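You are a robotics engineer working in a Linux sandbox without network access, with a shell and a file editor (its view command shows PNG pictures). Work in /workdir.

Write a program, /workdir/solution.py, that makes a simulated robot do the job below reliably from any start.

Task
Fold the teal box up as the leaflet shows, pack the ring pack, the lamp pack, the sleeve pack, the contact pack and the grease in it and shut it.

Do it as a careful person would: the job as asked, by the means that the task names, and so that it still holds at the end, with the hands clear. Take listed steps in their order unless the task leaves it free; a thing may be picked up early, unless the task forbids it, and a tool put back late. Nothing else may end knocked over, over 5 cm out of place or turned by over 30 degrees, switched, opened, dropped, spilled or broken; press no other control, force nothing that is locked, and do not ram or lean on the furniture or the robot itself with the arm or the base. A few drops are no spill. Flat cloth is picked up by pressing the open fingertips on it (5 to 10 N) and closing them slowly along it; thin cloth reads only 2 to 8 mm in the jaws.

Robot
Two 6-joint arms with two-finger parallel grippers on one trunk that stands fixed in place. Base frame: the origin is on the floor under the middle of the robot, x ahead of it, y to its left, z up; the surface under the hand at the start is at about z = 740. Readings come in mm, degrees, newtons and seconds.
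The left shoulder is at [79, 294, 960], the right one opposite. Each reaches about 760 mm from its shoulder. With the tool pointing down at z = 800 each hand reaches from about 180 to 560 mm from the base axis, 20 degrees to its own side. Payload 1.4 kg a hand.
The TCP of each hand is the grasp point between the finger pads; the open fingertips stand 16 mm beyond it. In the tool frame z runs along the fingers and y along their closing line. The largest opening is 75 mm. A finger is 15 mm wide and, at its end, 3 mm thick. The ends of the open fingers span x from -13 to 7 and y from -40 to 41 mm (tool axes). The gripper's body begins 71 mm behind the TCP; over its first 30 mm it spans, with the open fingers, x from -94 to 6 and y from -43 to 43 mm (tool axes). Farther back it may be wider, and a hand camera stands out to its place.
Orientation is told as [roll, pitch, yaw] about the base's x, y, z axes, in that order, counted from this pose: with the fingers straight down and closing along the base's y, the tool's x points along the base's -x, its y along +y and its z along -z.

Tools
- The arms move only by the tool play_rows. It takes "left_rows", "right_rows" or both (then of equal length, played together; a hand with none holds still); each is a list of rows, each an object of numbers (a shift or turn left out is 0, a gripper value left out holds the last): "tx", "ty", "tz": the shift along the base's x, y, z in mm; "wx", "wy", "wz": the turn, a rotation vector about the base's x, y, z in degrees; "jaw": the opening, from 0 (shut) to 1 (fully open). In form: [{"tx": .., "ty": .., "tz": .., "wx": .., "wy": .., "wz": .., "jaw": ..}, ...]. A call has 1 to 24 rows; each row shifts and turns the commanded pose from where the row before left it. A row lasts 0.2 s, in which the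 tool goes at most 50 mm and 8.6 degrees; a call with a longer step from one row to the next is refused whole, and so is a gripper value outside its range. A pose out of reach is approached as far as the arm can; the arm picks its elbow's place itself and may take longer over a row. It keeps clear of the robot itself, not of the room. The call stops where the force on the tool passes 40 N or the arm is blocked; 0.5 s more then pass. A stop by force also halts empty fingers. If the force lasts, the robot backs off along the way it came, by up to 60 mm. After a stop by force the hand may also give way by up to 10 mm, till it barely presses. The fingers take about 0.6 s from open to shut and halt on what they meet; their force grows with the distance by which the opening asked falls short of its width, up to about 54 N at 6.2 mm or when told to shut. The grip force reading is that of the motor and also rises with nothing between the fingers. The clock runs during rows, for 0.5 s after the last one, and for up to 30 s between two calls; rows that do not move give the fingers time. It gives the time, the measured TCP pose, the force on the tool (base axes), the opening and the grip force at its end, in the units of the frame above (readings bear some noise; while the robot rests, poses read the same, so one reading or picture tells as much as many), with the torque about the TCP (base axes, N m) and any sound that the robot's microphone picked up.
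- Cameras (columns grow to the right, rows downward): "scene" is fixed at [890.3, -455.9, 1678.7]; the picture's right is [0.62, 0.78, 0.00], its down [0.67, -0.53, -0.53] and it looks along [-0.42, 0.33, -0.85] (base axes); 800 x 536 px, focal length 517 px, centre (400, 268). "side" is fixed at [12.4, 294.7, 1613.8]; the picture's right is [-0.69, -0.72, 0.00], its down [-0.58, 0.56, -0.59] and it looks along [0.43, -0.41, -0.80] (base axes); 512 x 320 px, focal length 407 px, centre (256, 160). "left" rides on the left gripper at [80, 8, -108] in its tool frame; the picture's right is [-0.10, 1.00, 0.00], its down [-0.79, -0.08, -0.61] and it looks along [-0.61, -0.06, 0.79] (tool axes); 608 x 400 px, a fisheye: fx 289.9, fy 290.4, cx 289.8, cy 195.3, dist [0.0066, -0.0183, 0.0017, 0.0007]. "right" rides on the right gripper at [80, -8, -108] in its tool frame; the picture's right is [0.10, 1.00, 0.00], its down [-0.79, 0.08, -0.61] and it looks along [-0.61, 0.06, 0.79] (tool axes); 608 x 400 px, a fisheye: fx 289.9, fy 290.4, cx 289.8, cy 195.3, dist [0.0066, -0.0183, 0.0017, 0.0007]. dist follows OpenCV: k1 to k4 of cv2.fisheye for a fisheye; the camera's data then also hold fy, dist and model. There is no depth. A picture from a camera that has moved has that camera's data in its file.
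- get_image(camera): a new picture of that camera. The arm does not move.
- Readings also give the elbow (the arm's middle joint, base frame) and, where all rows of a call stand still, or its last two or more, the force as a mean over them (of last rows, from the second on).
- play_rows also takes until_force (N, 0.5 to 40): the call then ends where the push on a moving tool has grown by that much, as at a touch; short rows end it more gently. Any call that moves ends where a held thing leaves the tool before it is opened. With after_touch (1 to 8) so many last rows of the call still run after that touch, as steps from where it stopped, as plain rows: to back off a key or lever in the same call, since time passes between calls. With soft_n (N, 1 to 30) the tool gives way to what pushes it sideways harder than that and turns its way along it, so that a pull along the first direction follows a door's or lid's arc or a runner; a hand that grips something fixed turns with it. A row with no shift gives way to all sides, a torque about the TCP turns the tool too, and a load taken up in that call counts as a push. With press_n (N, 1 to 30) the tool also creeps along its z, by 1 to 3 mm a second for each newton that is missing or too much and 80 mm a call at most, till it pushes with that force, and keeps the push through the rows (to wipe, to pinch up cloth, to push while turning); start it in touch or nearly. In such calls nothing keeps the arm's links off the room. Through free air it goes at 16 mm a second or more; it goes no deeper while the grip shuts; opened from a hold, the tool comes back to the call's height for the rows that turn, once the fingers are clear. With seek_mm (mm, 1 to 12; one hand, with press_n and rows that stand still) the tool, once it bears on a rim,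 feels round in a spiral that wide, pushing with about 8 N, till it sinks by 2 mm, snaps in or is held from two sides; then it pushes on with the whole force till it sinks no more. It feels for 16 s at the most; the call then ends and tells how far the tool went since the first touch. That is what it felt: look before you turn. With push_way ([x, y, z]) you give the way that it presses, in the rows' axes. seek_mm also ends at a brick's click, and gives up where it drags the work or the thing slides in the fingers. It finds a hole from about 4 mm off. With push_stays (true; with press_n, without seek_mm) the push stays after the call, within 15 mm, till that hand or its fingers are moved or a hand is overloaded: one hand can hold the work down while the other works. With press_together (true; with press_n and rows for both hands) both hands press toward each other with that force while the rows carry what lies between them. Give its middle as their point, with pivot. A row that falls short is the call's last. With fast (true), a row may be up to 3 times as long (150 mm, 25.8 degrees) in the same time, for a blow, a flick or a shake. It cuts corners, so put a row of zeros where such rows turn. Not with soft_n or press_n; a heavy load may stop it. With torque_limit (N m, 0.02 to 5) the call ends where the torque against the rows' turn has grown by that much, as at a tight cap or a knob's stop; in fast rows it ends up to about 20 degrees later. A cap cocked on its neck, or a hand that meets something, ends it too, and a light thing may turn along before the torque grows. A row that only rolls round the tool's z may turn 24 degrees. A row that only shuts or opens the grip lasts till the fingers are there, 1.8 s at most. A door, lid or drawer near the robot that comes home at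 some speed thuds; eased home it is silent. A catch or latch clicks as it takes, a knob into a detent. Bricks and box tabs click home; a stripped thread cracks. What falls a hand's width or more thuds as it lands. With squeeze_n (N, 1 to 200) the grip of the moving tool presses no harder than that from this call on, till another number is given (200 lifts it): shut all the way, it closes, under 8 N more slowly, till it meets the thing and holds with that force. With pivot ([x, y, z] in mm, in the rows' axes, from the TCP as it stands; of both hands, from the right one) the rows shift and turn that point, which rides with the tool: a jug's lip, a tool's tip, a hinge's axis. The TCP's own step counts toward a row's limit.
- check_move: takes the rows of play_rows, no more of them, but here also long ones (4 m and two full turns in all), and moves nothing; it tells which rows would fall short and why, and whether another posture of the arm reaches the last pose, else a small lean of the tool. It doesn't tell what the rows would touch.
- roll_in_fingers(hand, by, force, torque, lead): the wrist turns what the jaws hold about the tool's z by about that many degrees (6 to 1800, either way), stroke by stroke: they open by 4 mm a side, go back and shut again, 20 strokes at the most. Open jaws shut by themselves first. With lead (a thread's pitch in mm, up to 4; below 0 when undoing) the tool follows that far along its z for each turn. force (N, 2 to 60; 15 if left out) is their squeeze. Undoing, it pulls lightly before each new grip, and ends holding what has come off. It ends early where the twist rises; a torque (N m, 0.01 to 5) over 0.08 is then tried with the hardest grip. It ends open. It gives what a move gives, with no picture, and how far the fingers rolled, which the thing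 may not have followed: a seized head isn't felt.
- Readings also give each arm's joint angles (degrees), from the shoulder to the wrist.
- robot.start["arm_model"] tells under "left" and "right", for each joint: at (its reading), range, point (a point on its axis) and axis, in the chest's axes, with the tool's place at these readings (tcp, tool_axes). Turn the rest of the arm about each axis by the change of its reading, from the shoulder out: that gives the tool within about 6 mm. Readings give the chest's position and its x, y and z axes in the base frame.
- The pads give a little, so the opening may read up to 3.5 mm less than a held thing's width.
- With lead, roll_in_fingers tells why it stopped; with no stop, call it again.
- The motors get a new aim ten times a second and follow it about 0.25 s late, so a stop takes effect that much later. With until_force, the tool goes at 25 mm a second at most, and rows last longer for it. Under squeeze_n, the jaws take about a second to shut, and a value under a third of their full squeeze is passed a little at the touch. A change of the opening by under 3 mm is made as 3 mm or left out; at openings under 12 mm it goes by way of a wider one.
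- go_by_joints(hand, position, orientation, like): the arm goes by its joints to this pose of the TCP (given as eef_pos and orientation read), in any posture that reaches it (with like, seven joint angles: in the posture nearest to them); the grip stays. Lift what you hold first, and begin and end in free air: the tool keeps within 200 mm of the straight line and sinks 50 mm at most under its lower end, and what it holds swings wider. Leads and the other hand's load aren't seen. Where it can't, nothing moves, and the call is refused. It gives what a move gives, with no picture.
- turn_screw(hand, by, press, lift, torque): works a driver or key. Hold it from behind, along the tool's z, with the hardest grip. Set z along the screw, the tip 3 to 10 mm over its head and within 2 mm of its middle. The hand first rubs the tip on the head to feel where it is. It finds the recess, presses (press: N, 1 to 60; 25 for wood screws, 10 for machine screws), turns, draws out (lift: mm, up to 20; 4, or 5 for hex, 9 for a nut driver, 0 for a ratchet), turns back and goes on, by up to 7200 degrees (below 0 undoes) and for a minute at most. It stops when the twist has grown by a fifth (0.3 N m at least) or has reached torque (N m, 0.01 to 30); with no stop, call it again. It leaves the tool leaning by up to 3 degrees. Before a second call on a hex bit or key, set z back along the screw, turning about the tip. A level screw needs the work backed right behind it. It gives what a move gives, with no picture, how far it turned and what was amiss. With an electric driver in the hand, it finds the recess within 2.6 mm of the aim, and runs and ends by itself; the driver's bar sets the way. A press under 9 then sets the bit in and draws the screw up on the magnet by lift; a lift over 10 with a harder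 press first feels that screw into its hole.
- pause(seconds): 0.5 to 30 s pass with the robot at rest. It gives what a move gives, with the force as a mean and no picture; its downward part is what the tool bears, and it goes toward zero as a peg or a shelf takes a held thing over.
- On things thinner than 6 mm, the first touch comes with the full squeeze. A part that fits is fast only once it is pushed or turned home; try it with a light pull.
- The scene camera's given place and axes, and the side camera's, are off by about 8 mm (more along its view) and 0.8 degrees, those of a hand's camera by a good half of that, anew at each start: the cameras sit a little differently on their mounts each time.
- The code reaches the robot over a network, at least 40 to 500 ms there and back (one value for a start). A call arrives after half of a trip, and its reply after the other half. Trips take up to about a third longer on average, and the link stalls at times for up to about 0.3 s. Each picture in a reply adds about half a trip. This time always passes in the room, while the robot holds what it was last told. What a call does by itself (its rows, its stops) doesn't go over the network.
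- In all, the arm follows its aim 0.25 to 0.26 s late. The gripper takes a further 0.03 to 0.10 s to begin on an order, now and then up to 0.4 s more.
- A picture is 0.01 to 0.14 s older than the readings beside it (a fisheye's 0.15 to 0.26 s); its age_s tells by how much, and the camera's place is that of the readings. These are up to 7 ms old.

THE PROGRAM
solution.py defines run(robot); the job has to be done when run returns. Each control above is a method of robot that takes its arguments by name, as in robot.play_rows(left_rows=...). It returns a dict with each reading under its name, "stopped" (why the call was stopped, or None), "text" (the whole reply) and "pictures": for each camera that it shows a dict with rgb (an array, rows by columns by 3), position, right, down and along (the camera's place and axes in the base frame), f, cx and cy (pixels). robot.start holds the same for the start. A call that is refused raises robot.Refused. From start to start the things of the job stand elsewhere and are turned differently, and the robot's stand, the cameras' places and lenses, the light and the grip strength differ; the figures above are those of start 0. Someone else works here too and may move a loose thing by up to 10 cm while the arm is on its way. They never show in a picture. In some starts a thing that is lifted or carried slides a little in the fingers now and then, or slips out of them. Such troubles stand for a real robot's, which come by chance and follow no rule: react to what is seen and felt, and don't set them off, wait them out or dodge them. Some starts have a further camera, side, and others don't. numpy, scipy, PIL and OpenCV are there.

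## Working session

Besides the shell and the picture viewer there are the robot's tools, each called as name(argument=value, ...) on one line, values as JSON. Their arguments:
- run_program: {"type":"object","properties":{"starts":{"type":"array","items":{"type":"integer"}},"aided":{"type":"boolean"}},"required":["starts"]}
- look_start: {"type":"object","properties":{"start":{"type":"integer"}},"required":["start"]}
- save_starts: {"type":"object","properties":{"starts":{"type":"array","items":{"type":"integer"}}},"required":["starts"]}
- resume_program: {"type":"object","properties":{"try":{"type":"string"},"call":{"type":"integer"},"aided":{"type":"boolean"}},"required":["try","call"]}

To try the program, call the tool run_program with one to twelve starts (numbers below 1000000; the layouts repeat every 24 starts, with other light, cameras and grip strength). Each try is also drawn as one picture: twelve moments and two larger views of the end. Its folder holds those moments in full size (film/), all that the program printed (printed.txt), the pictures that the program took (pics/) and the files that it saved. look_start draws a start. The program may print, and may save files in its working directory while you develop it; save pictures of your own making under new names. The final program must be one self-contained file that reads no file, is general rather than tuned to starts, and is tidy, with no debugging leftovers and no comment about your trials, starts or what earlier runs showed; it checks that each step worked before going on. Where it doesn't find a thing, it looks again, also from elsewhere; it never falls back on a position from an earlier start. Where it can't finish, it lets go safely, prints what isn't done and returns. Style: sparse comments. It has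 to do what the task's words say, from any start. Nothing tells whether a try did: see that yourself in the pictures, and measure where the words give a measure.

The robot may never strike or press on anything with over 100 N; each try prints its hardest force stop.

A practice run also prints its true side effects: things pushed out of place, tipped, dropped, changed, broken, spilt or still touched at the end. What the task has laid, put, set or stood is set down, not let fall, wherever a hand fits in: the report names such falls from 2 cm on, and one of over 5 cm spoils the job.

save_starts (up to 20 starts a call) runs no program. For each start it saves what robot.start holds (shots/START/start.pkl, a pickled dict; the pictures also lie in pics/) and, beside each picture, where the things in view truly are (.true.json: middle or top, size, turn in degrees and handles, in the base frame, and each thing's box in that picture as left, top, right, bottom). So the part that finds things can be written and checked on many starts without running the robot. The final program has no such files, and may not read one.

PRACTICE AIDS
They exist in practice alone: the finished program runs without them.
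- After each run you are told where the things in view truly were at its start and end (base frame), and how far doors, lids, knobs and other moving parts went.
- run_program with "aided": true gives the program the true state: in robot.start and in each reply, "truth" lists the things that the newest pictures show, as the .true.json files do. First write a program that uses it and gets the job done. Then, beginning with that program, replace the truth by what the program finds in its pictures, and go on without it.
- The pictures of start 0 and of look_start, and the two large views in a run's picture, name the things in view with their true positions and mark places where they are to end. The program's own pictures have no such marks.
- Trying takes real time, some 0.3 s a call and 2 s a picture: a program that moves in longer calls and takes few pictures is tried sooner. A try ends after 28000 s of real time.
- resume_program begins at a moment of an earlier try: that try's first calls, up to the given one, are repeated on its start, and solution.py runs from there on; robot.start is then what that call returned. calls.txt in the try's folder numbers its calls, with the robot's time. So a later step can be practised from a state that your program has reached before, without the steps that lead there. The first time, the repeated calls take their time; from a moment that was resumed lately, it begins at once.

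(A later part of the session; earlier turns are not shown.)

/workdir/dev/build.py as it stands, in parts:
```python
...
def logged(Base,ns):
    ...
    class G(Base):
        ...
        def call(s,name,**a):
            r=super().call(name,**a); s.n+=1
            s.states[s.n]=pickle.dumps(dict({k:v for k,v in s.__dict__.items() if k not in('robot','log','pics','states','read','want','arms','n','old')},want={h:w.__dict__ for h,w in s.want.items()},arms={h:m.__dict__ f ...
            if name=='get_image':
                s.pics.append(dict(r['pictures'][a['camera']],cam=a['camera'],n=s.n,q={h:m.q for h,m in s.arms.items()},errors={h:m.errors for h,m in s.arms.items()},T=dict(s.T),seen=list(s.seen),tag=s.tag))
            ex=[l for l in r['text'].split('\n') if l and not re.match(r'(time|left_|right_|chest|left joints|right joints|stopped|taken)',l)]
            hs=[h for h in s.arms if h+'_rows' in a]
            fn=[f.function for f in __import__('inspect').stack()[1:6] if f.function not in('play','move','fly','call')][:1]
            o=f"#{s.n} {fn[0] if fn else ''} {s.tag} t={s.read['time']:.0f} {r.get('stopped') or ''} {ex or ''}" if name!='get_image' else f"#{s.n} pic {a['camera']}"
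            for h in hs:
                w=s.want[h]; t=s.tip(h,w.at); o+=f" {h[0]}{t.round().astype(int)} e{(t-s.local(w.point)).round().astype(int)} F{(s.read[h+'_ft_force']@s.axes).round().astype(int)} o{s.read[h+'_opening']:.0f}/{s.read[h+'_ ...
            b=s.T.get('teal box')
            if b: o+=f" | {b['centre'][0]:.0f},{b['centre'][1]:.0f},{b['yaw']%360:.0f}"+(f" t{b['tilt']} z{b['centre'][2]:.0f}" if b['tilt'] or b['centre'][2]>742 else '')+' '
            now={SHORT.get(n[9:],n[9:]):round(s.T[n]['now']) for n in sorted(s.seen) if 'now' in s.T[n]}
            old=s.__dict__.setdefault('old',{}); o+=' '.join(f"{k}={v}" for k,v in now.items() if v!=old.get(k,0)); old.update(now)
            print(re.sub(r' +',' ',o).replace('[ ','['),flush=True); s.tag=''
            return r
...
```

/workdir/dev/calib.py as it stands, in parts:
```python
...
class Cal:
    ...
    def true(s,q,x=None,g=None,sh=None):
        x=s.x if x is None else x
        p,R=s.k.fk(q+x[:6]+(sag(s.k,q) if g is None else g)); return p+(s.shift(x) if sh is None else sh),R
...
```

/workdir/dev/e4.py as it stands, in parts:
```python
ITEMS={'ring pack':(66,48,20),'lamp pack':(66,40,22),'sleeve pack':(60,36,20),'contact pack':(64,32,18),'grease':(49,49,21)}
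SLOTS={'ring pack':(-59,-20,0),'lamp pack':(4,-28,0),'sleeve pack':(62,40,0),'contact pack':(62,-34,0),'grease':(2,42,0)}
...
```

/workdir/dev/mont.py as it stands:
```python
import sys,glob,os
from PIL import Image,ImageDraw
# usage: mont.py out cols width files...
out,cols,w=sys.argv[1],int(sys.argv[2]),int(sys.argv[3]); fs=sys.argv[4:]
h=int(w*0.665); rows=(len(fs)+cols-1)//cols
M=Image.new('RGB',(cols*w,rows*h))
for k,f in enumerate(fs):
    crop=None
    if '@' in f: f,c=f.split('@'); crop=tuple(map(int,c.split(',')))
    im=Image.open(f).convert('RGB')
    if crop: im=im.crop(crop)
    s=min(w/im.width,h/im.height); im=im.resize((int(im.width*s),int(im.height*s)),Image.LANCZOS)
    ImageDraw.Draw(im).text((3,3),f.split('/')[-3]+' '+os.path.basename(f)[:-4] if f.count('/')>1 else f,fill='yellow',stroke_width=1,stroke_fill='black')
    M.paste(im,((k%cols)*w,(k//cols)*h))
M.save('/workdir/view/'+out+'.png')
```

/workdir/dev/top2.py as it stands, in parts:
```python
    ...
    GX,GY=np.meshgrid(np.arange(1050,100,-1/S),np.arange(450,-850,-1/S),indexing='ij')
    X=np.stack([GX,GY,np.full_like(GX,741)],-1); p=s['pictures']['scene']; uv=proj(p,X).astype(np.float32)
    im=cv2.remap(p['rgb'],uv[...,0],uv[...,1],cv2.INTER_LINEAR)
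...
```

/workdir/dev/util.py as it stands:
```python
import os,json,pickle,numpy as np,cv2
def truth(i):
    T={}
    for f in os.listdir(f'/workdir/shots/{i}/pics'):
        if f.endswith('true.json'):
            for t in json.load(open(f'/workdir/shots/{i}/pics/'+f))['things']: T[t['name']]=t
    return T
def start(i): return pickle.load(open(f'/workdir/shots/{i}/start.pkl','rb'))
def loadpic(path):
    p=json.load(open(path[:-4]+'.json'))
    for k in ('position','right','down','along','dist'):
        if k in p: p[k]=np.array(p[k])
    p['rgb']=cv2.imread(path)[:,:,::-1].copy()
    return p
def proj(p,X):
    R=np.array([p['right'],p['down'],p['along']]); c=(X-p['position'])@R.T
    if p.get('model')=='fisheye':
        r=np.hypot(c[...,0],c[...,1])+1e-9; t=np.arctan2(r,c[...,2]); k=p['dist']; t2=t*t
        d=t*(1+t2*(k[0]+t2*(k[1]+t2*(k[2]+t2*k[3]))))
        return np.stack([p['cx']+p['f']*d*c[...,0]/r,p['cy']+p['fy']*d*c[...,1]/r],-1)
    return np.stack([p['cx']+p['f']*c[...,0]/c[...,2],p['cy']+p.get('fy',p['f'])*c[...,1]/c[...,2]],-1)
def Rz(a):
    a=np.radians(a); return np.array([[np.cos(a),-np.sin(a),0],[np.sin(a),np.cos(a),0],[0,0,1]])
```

```bash
cd /workdir; cat > dev/lay.py <<'E'
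from util import *
N=['ring pack','lamp pack','sleeve pack','contact pack','grease']
for i in range(24):
    T=truth(i); b=T['teal box']
    o=f"{i:2d} box {b['centre'][0]:.0f},{b['centre'][1]:.0f},{b['yaw']%360:.0f} | "
    o+=' '.join(f"{n[0]}{T[n]['centre'][0]:.0f},{T[n]['centre'][1]:.0f},{T[n].get('yaw',0)%180:.0f}" if n in T else n[0]+'?' for n in N)
    o+=' | '+' '.join(f"{n[:12].replace(' ','_')}:{t['centre'][0]:.0f},{t['centre'][1]:.0f}" for n,t in T.items() if n not in N and not n.startswith('teal') and 'centre' in t and t['centre'][1]<420)
    print(o, 'side' in start(i)['pictures'])
E
cd dev; python3 lay.py
```

```text
 0 box 464,-137,211 | r296,226,136 l571,108,40 s414,221,142 c291,35,37 g317,124,35 | green_patch_:369,333 green_patch_:252,367 True
 1 box 492,-326,202 | r490,82,87 l319,-60,20 s294,-198,125 c575,-65,103 g383,18,76 | blue_patch_p:374,314 blue_patch_l:255,347 green_patch_:382,268 True
 2 box 539,-172,171 | r562,236,49 l428,112,136 s427,240,74 c286,232,74 g324,144,70 | green_patch_:287,403 True
 3 box 510,-198,171 | r358,11,146 l629,75,150 s364,187,18 c528,150,20 g388,98,101 | green_patch_:323,367 True
 4 box 544,-224,170 | r470,199,173 l321,186,25 s352,17,60 c481,57,138 g588,247,46 | green_patch_:323,367 True
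 5 box 546,-212,166 | r459,217,122 l565,241,73 s346,141,126 c511,88,32 g326,63,128 | green_patch_:382,410 green_patch_:287,332 True
 6 box 528,-286,162 | r369,-65,51 l593,-9,2 s512,82,55 c311,108,90 g466,-10,24 | green_patch_:323,226 True
 7 box 504,-145,171 | r630,179,137 l548,314,106 s408,271,134 c353,197,163 g313,89,64 | green_patch_:405,369 green_patch_:287,403 True
 8 box 505,21,161 | r612,309,126 l536,373,142 s393,244,43 c462,310,155 g301,219,91 |  True
 9 box 460,-162,168 | r521,155,33 l466,255,81 s315,63,179 c351,165,86 g385,310,112 |  True
10 box 486,-191,189 | r522,178,116 l417,151,20 s271,-4,23 c343,77,64 g240,95,109 | green_patch_:252,367 True
11 box 504,-308,197 | r553,-11,33 l378,-38,123 s326,-107,137 c335,88,24 g475,40,5 | green_patch_:287,261 green_patch_:405,227 True
12 box 509,-169,183 | r564,109,41 l689,244,37 s465,229,2 c306,65,174 g407,95,106 | green_patch_:287,403 True
13 box 486,-186,170 | r543,123,72 l618,331,25 s419,131,114 c547,244,131 g426,280,51 | green_patch_:287,403 True
14 box 517,-199,176 | r683,53,177 l401,-9,179 s557,163,120 c461,76,48 g344,97,171 | green_patch_:417,374 True
15 box 499,-259,180 | r597,-6,24 l647,90,167 s483,88,42 c269,0,45 g314,134,101 | green_patch_:382,339 green_patch_:287,261 True
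16 box 479,-214,169 | r473,182,130 l343,200,154 s560,153,24 c283,-18,116 g332,84,159 | green_patch_:252,367 True
17 box 562,-289,170 | r604,41,50 l318,-111,34 s528,67,37 c410,-40,94 g426,112,102 | blue_patch_l:255,418 blue_patch_p:374,384 green_patch_:382,339 green_patch_:287,261 True
18 box 506,-183,203 | r388,179,112 l520,99,7 s394,67,46 c625,222,28 g278,76,1 | green_patch_:382,410 green_patch_:287,332 True
19 box 499,-243,189 | r547,10,175 l668,81,84 s580,156,42 c395,-5,39 g442,129,91 | blue_patch_p:374,384 blue_patch_l:255,418 green_patch_:382,339 True
20 box 555,-210,158 | r700,116,114 l499,70,68 s434,150,74 c321,166,32 g360,-12,25 |  True
21 box 517,-223,166 | r328,-60,139 l426,131,132 s291,95,124 c551,87,141 g355,29,2 | blue_patch_l:255,418 blue_patch_p:374,384 True
22 box 514,-161,175 | r541,224,53 l420,229,116 s346,43,21 c543,108,136 g313,160,113 | green_patch_:405,369 green_patch_:287,403 True
23 box 524,-259,201 | r572,129,136 l429,34,102 s474,209,120 c358,97,37 g261,178,146 | green_patch_:382,410 True
```

```bash
cd /workdir; for d in runs/*/pics; do echo -n "$d:$(ls $d | grep -c png) "; done; echo; python3 dev/mont.py a 2 608 shots/6/pics/000_left.png shots/17/pics/000_left.png shots/20/pics/000_left.png shots/1/pics/000_right.png; cat shots/6/pics/000_left.true.json | head -c 1500
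```

```text
runs/003_start0/pics:5 runs/004_start7/pics:8 runs/004_start8/pics:8 runs/005_start13/pics:32 runs/005_start32/pics:26 runs/005_start5/pics:32 runs/005_start7/pics:32 runs/005_start8/pics:32 runs/006_start104/pics:13 runs/006_start32/pics:24 runs/006_start56/pics:13 runs/006_start8/pics:13 runs/006_start80/pics:13 runs/007_start56/pics:7 runs/007_start8/pics:7 runs/007_start80/pics:7 runs/008_start56/pics:6 runs/008_start8/pics:6 runs/008_start80/pics:7 runs/009_start56/pics:6 runs/009_start8/pics:5 runs/009_start80/pics:5 runs/010_start56/pics:5 runs/010_start8/pics:4 runs/011_start80/pics:4 runs/012_start80/pics:4 runs/013_start80/pics:4 runs/014_start80/pics:2 runs/015_start80/pics:2 runs/016_start8/pics:4 runs/017_start56/pics:5 runs/017_start8/pics:5 runs/017_start80/pics:5 runs/018_start8/pics:4 runs/018_start80/pics:4 runs/019_start8/pics:4 runs/020_start8/pics:4 runs/020_start80/pics:4 runs/021_start56/pics:4 runs/021_start80/pics:4 runs/024_start104/pics:4 runs/024_start56/pics:4 runs/024_start80/pics:4 runs/025_start104/pics:4 runs/025_start56/pics:4 runs/025_start80/pics:4 runs/026_start104/pics:4 runs/026_start80/pics:4 runs/029_start104/pics:4 runs/029_start56/pics:4 runs/029_start80/pics:4 runs/030_start104/pics:4 runs/030_start56/pics:4 runs/030_start80/pics:4 runs/031_start104/pics:4 runs/031_start56/pics:4 runs/031_start8/pics:4 runs/031_start80/pics:4 runs/032_start104/pics:4 runs/032_start8/pics:4 runs/033_start8/pics:4 runs/033_start80/pics:4 runs/034_start8/pics:4 runs/034_start80/pics:4 runs/035_start104/pics:4 runs/035_start56/pics:4 runs/035_start8/pics:4 runs/035_start80/pics:4 runs/036_start8/pics:4 runs/040_start8/pics:4 runs/040_start80/pics:4 runs/045_start104/pics:4 runs/045_start56/pics:4 runs/045_start8/pics:4 runs/045_start80/pics:4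 runs/060_start80/pics:6 
{"time_s": 0.0, "things": [{"name": "teal box", "centre": [528.0, -286.0, 741.0], "size": [203.0, 173.0, 3.0], "yaw": 162.0, "tilt": 0, "foot_top_z": [740.0, 743.0], "box": [91, 177, 175, 259]}, {"name": "ring pack", "centre": [369.0, -65.0, 750.0], "size": [66.0, 48.0, 20.0], "yaw": 51.0, "tilt": 0, "foot_top_z": [740.0, 760.0], "box": [187, 121, 243, 174]}, {"name": "teal box inside", "top": [528.0, -287.0, 743.0], "size": [176.0, 136.0], "yaw": 162.0}, {"name": "lamp pack", "centre": [593.0, -9.0, 751.0], "size": [66.0, 40.0, 22.0], "yaw": -178.0, "tilt": 0, "foot_top_z": [740.0, 762.0], "box": [258, 234, 286, 266]}, {"name": "sleeve pack", "centre": [512.0, 82.0, 750.0], "size": [60.0, 36.0, 20.0], "yaw": -125.0, "tilt": 0, "foot_top_z": [740.0, 760.0], "box": [299, 198, 341, 233]}, {"name": "contact pack", "centre": [311.0, 108.0, 749.0], "size": [64.0, 32.0, 18.0], "yaw": 90.0, "tilt": 0, "foot_top_z": [740.0, 758.0], "box": [309, 83, 361, 115]}, {"name": "grease", "centre": [466.0, -10.0, 750.0], "size": [49.0, 49.0, 21.0], "yaw": 24.0, "tilt": 0, "foot_top_z": [740.0, 761.0], "box": [245, 182, 277, 214]}, {"name": "teal box right side", "centre": [406.0, -246.0, 741.0], "moves": "turns", "axis": [0.31, 0.95, 0.0], "pivot": [432.0, -254.0, 741.0], "now": 0.0, "shut_open": [90.0, 0.0], "box": [86, 151, 171, 197]}, {"name": "teal box right back ear", "centre": [372.0, -354.0, 741.0], "handles": [[369.0, -376.0, 741.0]], "moves": "turns", "axis": [-0.95, 0.31, 0.0], "pivo
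```

View /workdir/view/a.png

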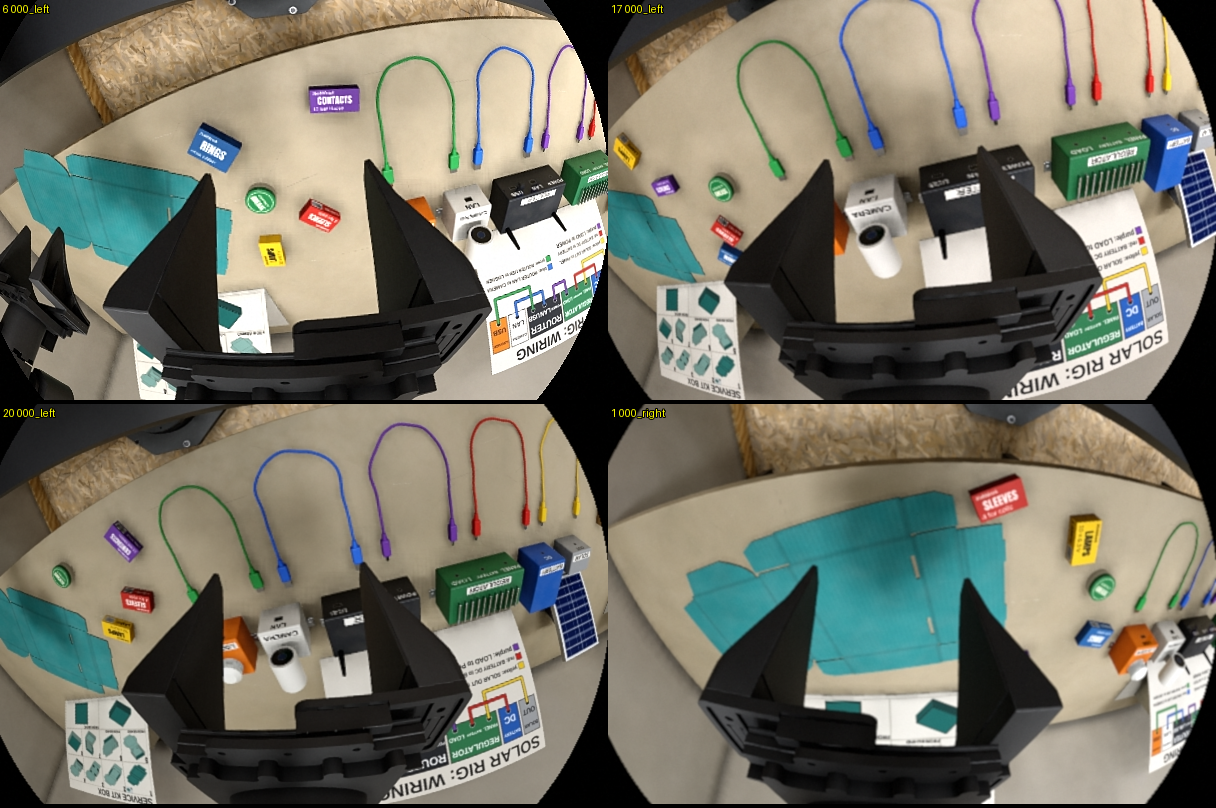

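```bash
cd /workdir; ls runs/060_start80/pics/*.png; python3 dev/mont.py a 3 520 runs/060_start80/pics/*.png
```

```text
runs/060_start80/pics/000_left.png
runs/060_start80/pics/000_right.png
runs/060_start80/pics/000_scene.png
runs/060_start80/pics/000_side.png
runs/060_start80/pics/002_right.png
runs/060_start80/pics/005_right.png
```

View /workdir/view/a.png

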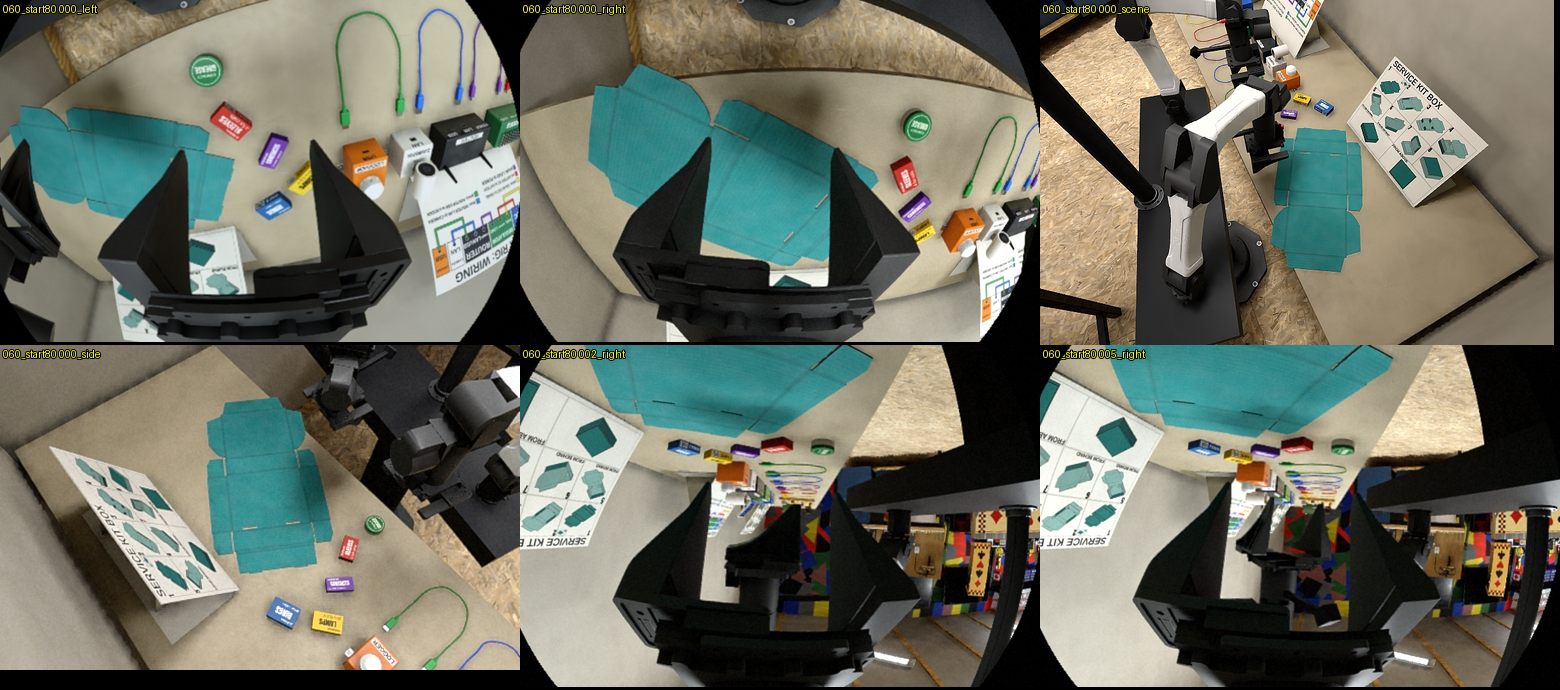

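```bash
cd /workdir/dev; python3 -c "
from util import *
for i in range(24):
    s=start(i); p=s['pictures']['scene']; q=s['pictures'].get('side')
    print(i,np.round(p['position']).astype(int),p['rgb'].shape[:2],round(p['f']),p.get('model'),p.get('dist'),'|',q and (np.round(q['position']).astype(int),round(q['f'])),'|',np.round(s['left_eef_pos']).astype(int),np.round(s['right_eef_pos']).astype(int), s['pictures']['left']['f'],s['pictures']['left']['rgb'].shape[:2])
print(s.keys())
"; cd ..; python3 dev/mont.py a 3 520 runs/065_start80/film/0[068]*.png runs/065_start80/film/11*.png runs/053_start80/film/05*.png runs/047_start80/film/05*.png
```

```text
0 [ 890 -456 1679] (536, 800) 517 None None | (array([  12,  295, 1614]), 407) | [340 207 980] [ 317 -109  951] 289.9 (400, 608)
1 [ 555  455 1720] (536, 800) 709 None None | (array([-241,  243, 2049]), 440) | [301 391 949] [ 290 -313  951] 289.9 (400, 608)
2 [ 608  979 1682] (536, 800) 736 None None | (array([ -76,  600, 1924]), 440) | [359 251 952] [ 312 -107  985] 289.9 (400, 608)
3 [ 979 -418 1666] (536, 800) 662 None None | (array([ -54, -192, 2163]), 440) | [ 303  140 1002] [ 258  -87 1019] 289.9 (400, 608)
4 [  84  450 1777] (536, 800) 535 None None | (array([ 777,  420, 1778]), 406) | [260 464 972] [ 296 -155  988] 289.9 (400, 608)
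5 [-293  332 1390] (536, 800) 736 None None | (array([ 587,  676, 1485]), 373) | [359 164 951] [ 305 -140 1000] 289.9 (400, 608)
6 [ 782  190 1658] (536, 800) 705 None None | (array([ 245, -424, 1830]), 348) | [ 265   65 1010] [ 351 -255  952] 289.9 (400, 608)
7 [ 478  810 1931] (536, 800) 736 None None | (array([-156,  579, 1931]), 440) | [366 218 952] [323 -88 951] 289.9 (400, 608)
8 [ 403  783 1464] (536, 800) 653 None None | (array([-628, 1032, 1763]), 440) | [286 266 985] [274  32 952] 289.9 (400, 608)
9 [ 752  409 1669] (536, 800) 736 None None | (array([-323,  434, 1937]), 440) | [325 228 952] [ 265  -61 1010] 289.9 (400, 608)
10 [ 433  628 1560] (536, 800) 711 None None | (array([-118,  438, 1996]), 440) | [349 187 952] [ 303 -141  991] 289.9 (400, 608)
11 [ 555  551 1399] (536, 800) 686 None None | (array([ 195, -374, 1805]), 387) | [269  56 952] [ 345 -192  951] 289.9 (400, 608)
12 [ 442  787 1628] (536, 800) 736 None None | (array([ 205, -585, 1785]), 328) | [252 475 993] [324 -79 951] 289.9 (400, 608)
13 [-610  683 1721] (536, 800) 736 None None | (array([ 577,  895, 1526]), 412) | [275 576 952] [321 -80 952] 289.9 (400, 608)
14 [ 102  470 1752] (536, 800) 736 None None | (array([ 647,  776, 1995]), 440) | [340 511 952] [ 339 -202  952] 289.9 (400, 608)
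15 [ 478 1047 1564] (536, 800) 736 None None | (array([ 188, -697, 1741]), 300) | [316 112 952] [ 360 -162  951] 289.9 (400, 608)
16 [ 697  593 1586] (536, 800) 710 None None | (array([-339,  681, 1814]), 440) | [262 460 971] [ 363 -157  951] 289.9 (400, 608)
17 [-256  441 1474] (536, 800) 736 None None | (array([ 706,  665, 1474]), 440) | [282 432 984] [ 331 -216  952] 289.9 (400, 608)
18 [ 340 1081 1560] (536, 800) 736 None None | (array([  79,  -33, 2181]), 425) | [355 179 951] [322 -91 971] 289.9 (400, 608)
19 [ 134 -755 1678] (536, 800) 561 None None | (array([ 470, 1047, 1761]), 440) | [335 517 953] [ 305 -137 1008] 289.9 (400, 608)
20 [ 488  809 1425] (536, 800) 736 None None | (array([  56, -712, 1668]), 325) | [ 266  454 1016] [ 378 -186  951] 289.9 (400, 608)
21 [ -32  356 1725] (536, 800) 724 None None | (array([ 909, -437, 1724]), 321) | [ 280  441 1010] [ 344 -189  952] 289.9 (400, 608)
22 [ 696  483 1659] (536, 800) 716 None None | (array([  44, -424, 2147]), 440) | [290 166 995] [323 -82 952] 289.9 (400, 608)
23 [-182  390 1624] (536, 800) 693 None None | (array([ 661,  704, 1628]), 440) | [335 517 951] [ 361 -159  951] 289.9 (400, 608)
dict_keys(['stopped', 'text', 'time', 'left_eef_pos', 'left_orientation', 'left_ft_force', 'left_ft_torque', 'left_opening', 'left_finger_force', 'left_joint angles', 'left_elbow', 'right_eef_pos', 'right_orientation', 'right_ft_force', 'right_ft_torque', 'right_opening', 'right_finger_force', 'right_joint angles', 'right_elbow', 'chest position', 'chest axes', 'pictures', 'arm_model'])
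```

View /workdir/view/a.png

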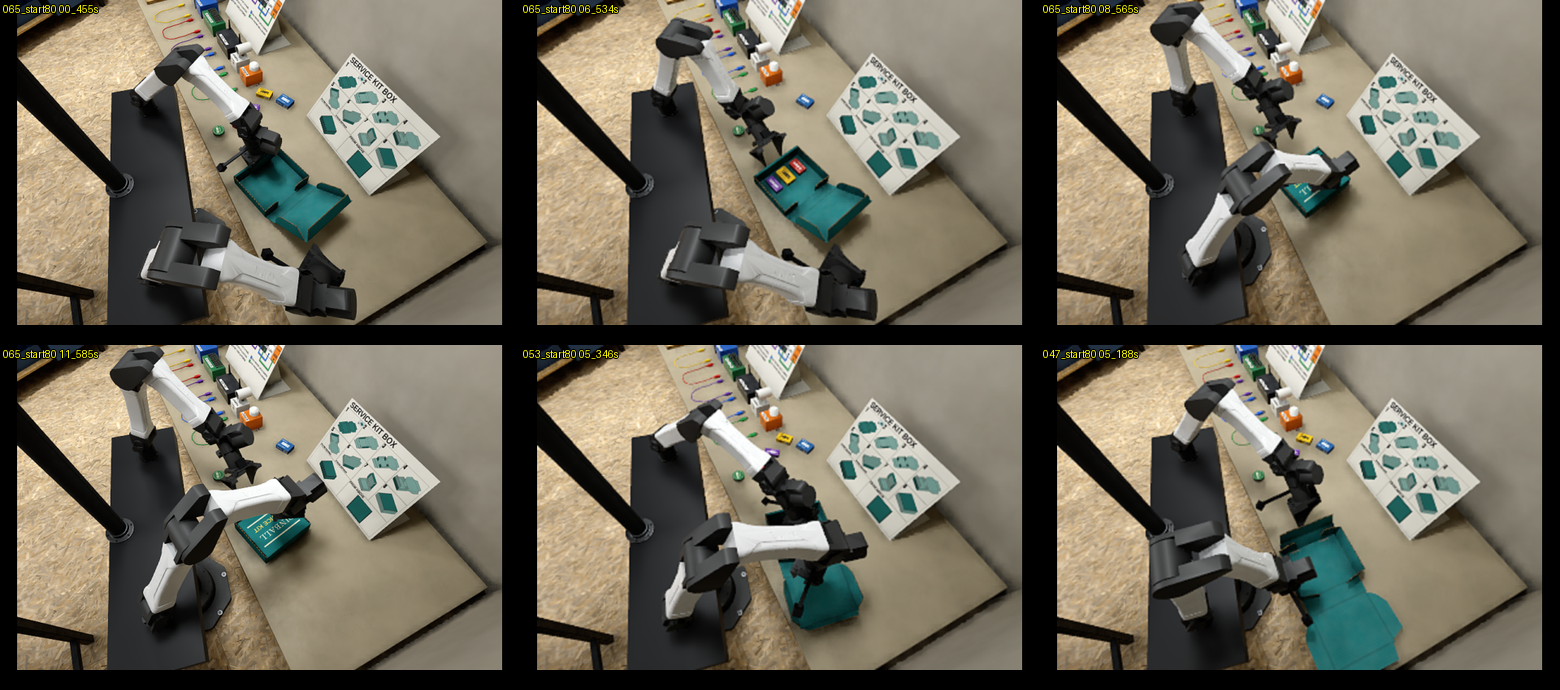

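```bash
cd /workdir/dev; cat > col.py <<'E'
from util import *
import collections
N=['ring pack','lamp pack','sleeve pack','contact pack','grease']
S=collections.defaultdict(list)
for i in range(24):
    s=start(i)
    for cam in ('left','right'):
        p=s['pictures'][cam]; T={t['name']:t for t in json.load(open(f'/workdir/shots/{i}/pics/000_{cam}.true.json'))['things']}
        im=p['rgb']; hsv=cv2.cvtColor(im.astype(np.float32)/255,cv2.COLOR_RGB2HSV)
        m=(hsv[...,0]>15)&(hsv[...,0]<70)&(hsv[...,1]<.35)&(hsv[...,1]>.06)&(hsv[...,2]>.35)
        S['table'].append(np.r_[np.median(hsv[m],0),np.median(im[m],0)])
        m=(hsv[...,0]>160)&(hsv[...,0]<200)&(hsv[...,1]>.4)&(hsv[...,2]>.15)
        if m.sum()>2000: S['teal'].append(np.r_[np.median(hsv[m],0),np.percentile(hsv[m][:,0],[3,97])])
        S['finger'].append(np.percentile(im[345:380,230:370].max(-1),[50,99]))
        for n in N:
            if n in T:
                l,t,r,b=T[n]['box']; h=hsv[max(t-15,0):b+15,max(l-15,0):r+15].reshape(-1,3); h=h[(h[:,1]>.45)&(h[:,2]>.2)]
                h[:,0]=(h[:,0]+30)%360-30; c={'r':212,'l':45,'s':0,'c':275,'g':135}[n[0]]; h=h[abs(h[:,0]-c)<28]
                if len(h)>150: S[n].append(np.r_[np.median(h,0),np.percentile(h[:,0],[5,95])])
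np.set_printoptions(precision=2,suppress=True,linewidth=200)
for k,v in S.items(): v=np.array(v); print(k,len(v),'\n min',v.min(0),'\n med',np.median(v,0),'\n max',v.max(0))
E
python3 col.py; cd ..; python3 dev/mont.py a 4 380 shots/6/pics/000_left.png@180,70,370,200 shots/1/pics/000_right.png@350,60,540,200 shots/9/pics/000_left.png@200,40,420,200 shots/3/pics/000_left.png@200,40,420,200
```

```text
Traceback (most recent call last):
  File "/workdir/dev/col.py", line 17, in <module>
    l,t,r,b=T[n]['box']; h=hsv[max(t-15,0):b+15,max(l-15,0):r+15].reshape(-1,3); h=h[(h[:,1]>.45)&(h[:,2]>.2)]
            ~~~~^^^^^^^
KeyError: 'box'
```

View /workdir/view/a.png

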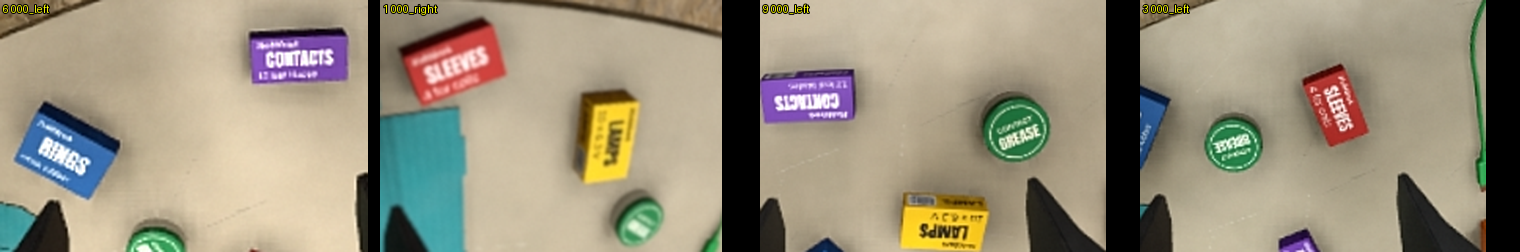

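```bash
cd /workdir/dev; sed -i "s/if n in T:/if 'box' in T.get(n,{}):/" col.py; python3 col.py; python3 - <<'E'
from util import *
# finger outline in the tool frame vs picture: dark mask common to all starts
M=[]
for i in range(24):
    im=start(i)['pictures']['left']['rgb']; M.append(im.max(-1)<75)
m=np.mean(M,0); cv2.imwrite('/workdir/view/a.png',(m*255).astype(np.uint8))
print([ (round(start(i)['pictures']['left']['cx'],1),round(start(i)['pictures']['left']['cy'],1),start(i)['pictures']['left']['f']) for i in range(6)])
E
```

```text
table 48 
 min [ 31.43   0.11   0.47 121.   118.   101.  ] 
 med [ 41.2    0.19   0.62 157.   147.5  127.  ] 
 max [ 54.78   0.29   0.84 214.   211.   190.  ]
teal 47 
 min [177.43   0.57   0.39 168.   179.2 ] 
 med [181.91   0.64   0.49 177.6  183.4 ] 
 max [185.68   0.67   0.67 182.55 187.58]
finger 48 
 min [11. 27.] 
 med [26.5 71. ] 
 max [ 44. 255.]
ring pack 38 
 min [186.14   0.58   0.37 184.14 214.44] 
 med [213.11   0.69   0.62 211.94 216.42] 
 max [215.2    0.74   0.89 213.71 220.63]
lamp pack 41 
 min [39.55  0.74  0.35 19.2  43.59] 
 med [47.34  0.83  0.72 39.07 49.2 ] 
 max [50.37  0.88  0.93 43.64 58.81]
sleeve pack 47 
 min [ 0.48  0.59  0.44 -1.04  4.75] 
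 med [ 3.43  0.7   0.65  1.8  12.  ] 
 max [24.17  0.81  0.86  3.67 27.49]
contact pack 41 
 min [263.12   0.5    0.35 259.59 264.69] 
 med [267.5    0.58   0.57 265.91 271.45] 
 max [273.94   0.66   0.83 271.69 282.03]
grease 37 
 min [133.91   0.5    0.38 118.05 139.29] 
 med [139.7    0.57   0.48 130.6  142.71] 
 max [149.14   0.66   0.62 140.07 151.71]
[(289.8, 195.3, 289.9), (289.8, 195.3, 289.9), (289.8, 195.3, 289.9), (289.8, 195.3, 289.9), (289.8, 195.3, 289.9), (289.8, 195.3, 289.9)]
```

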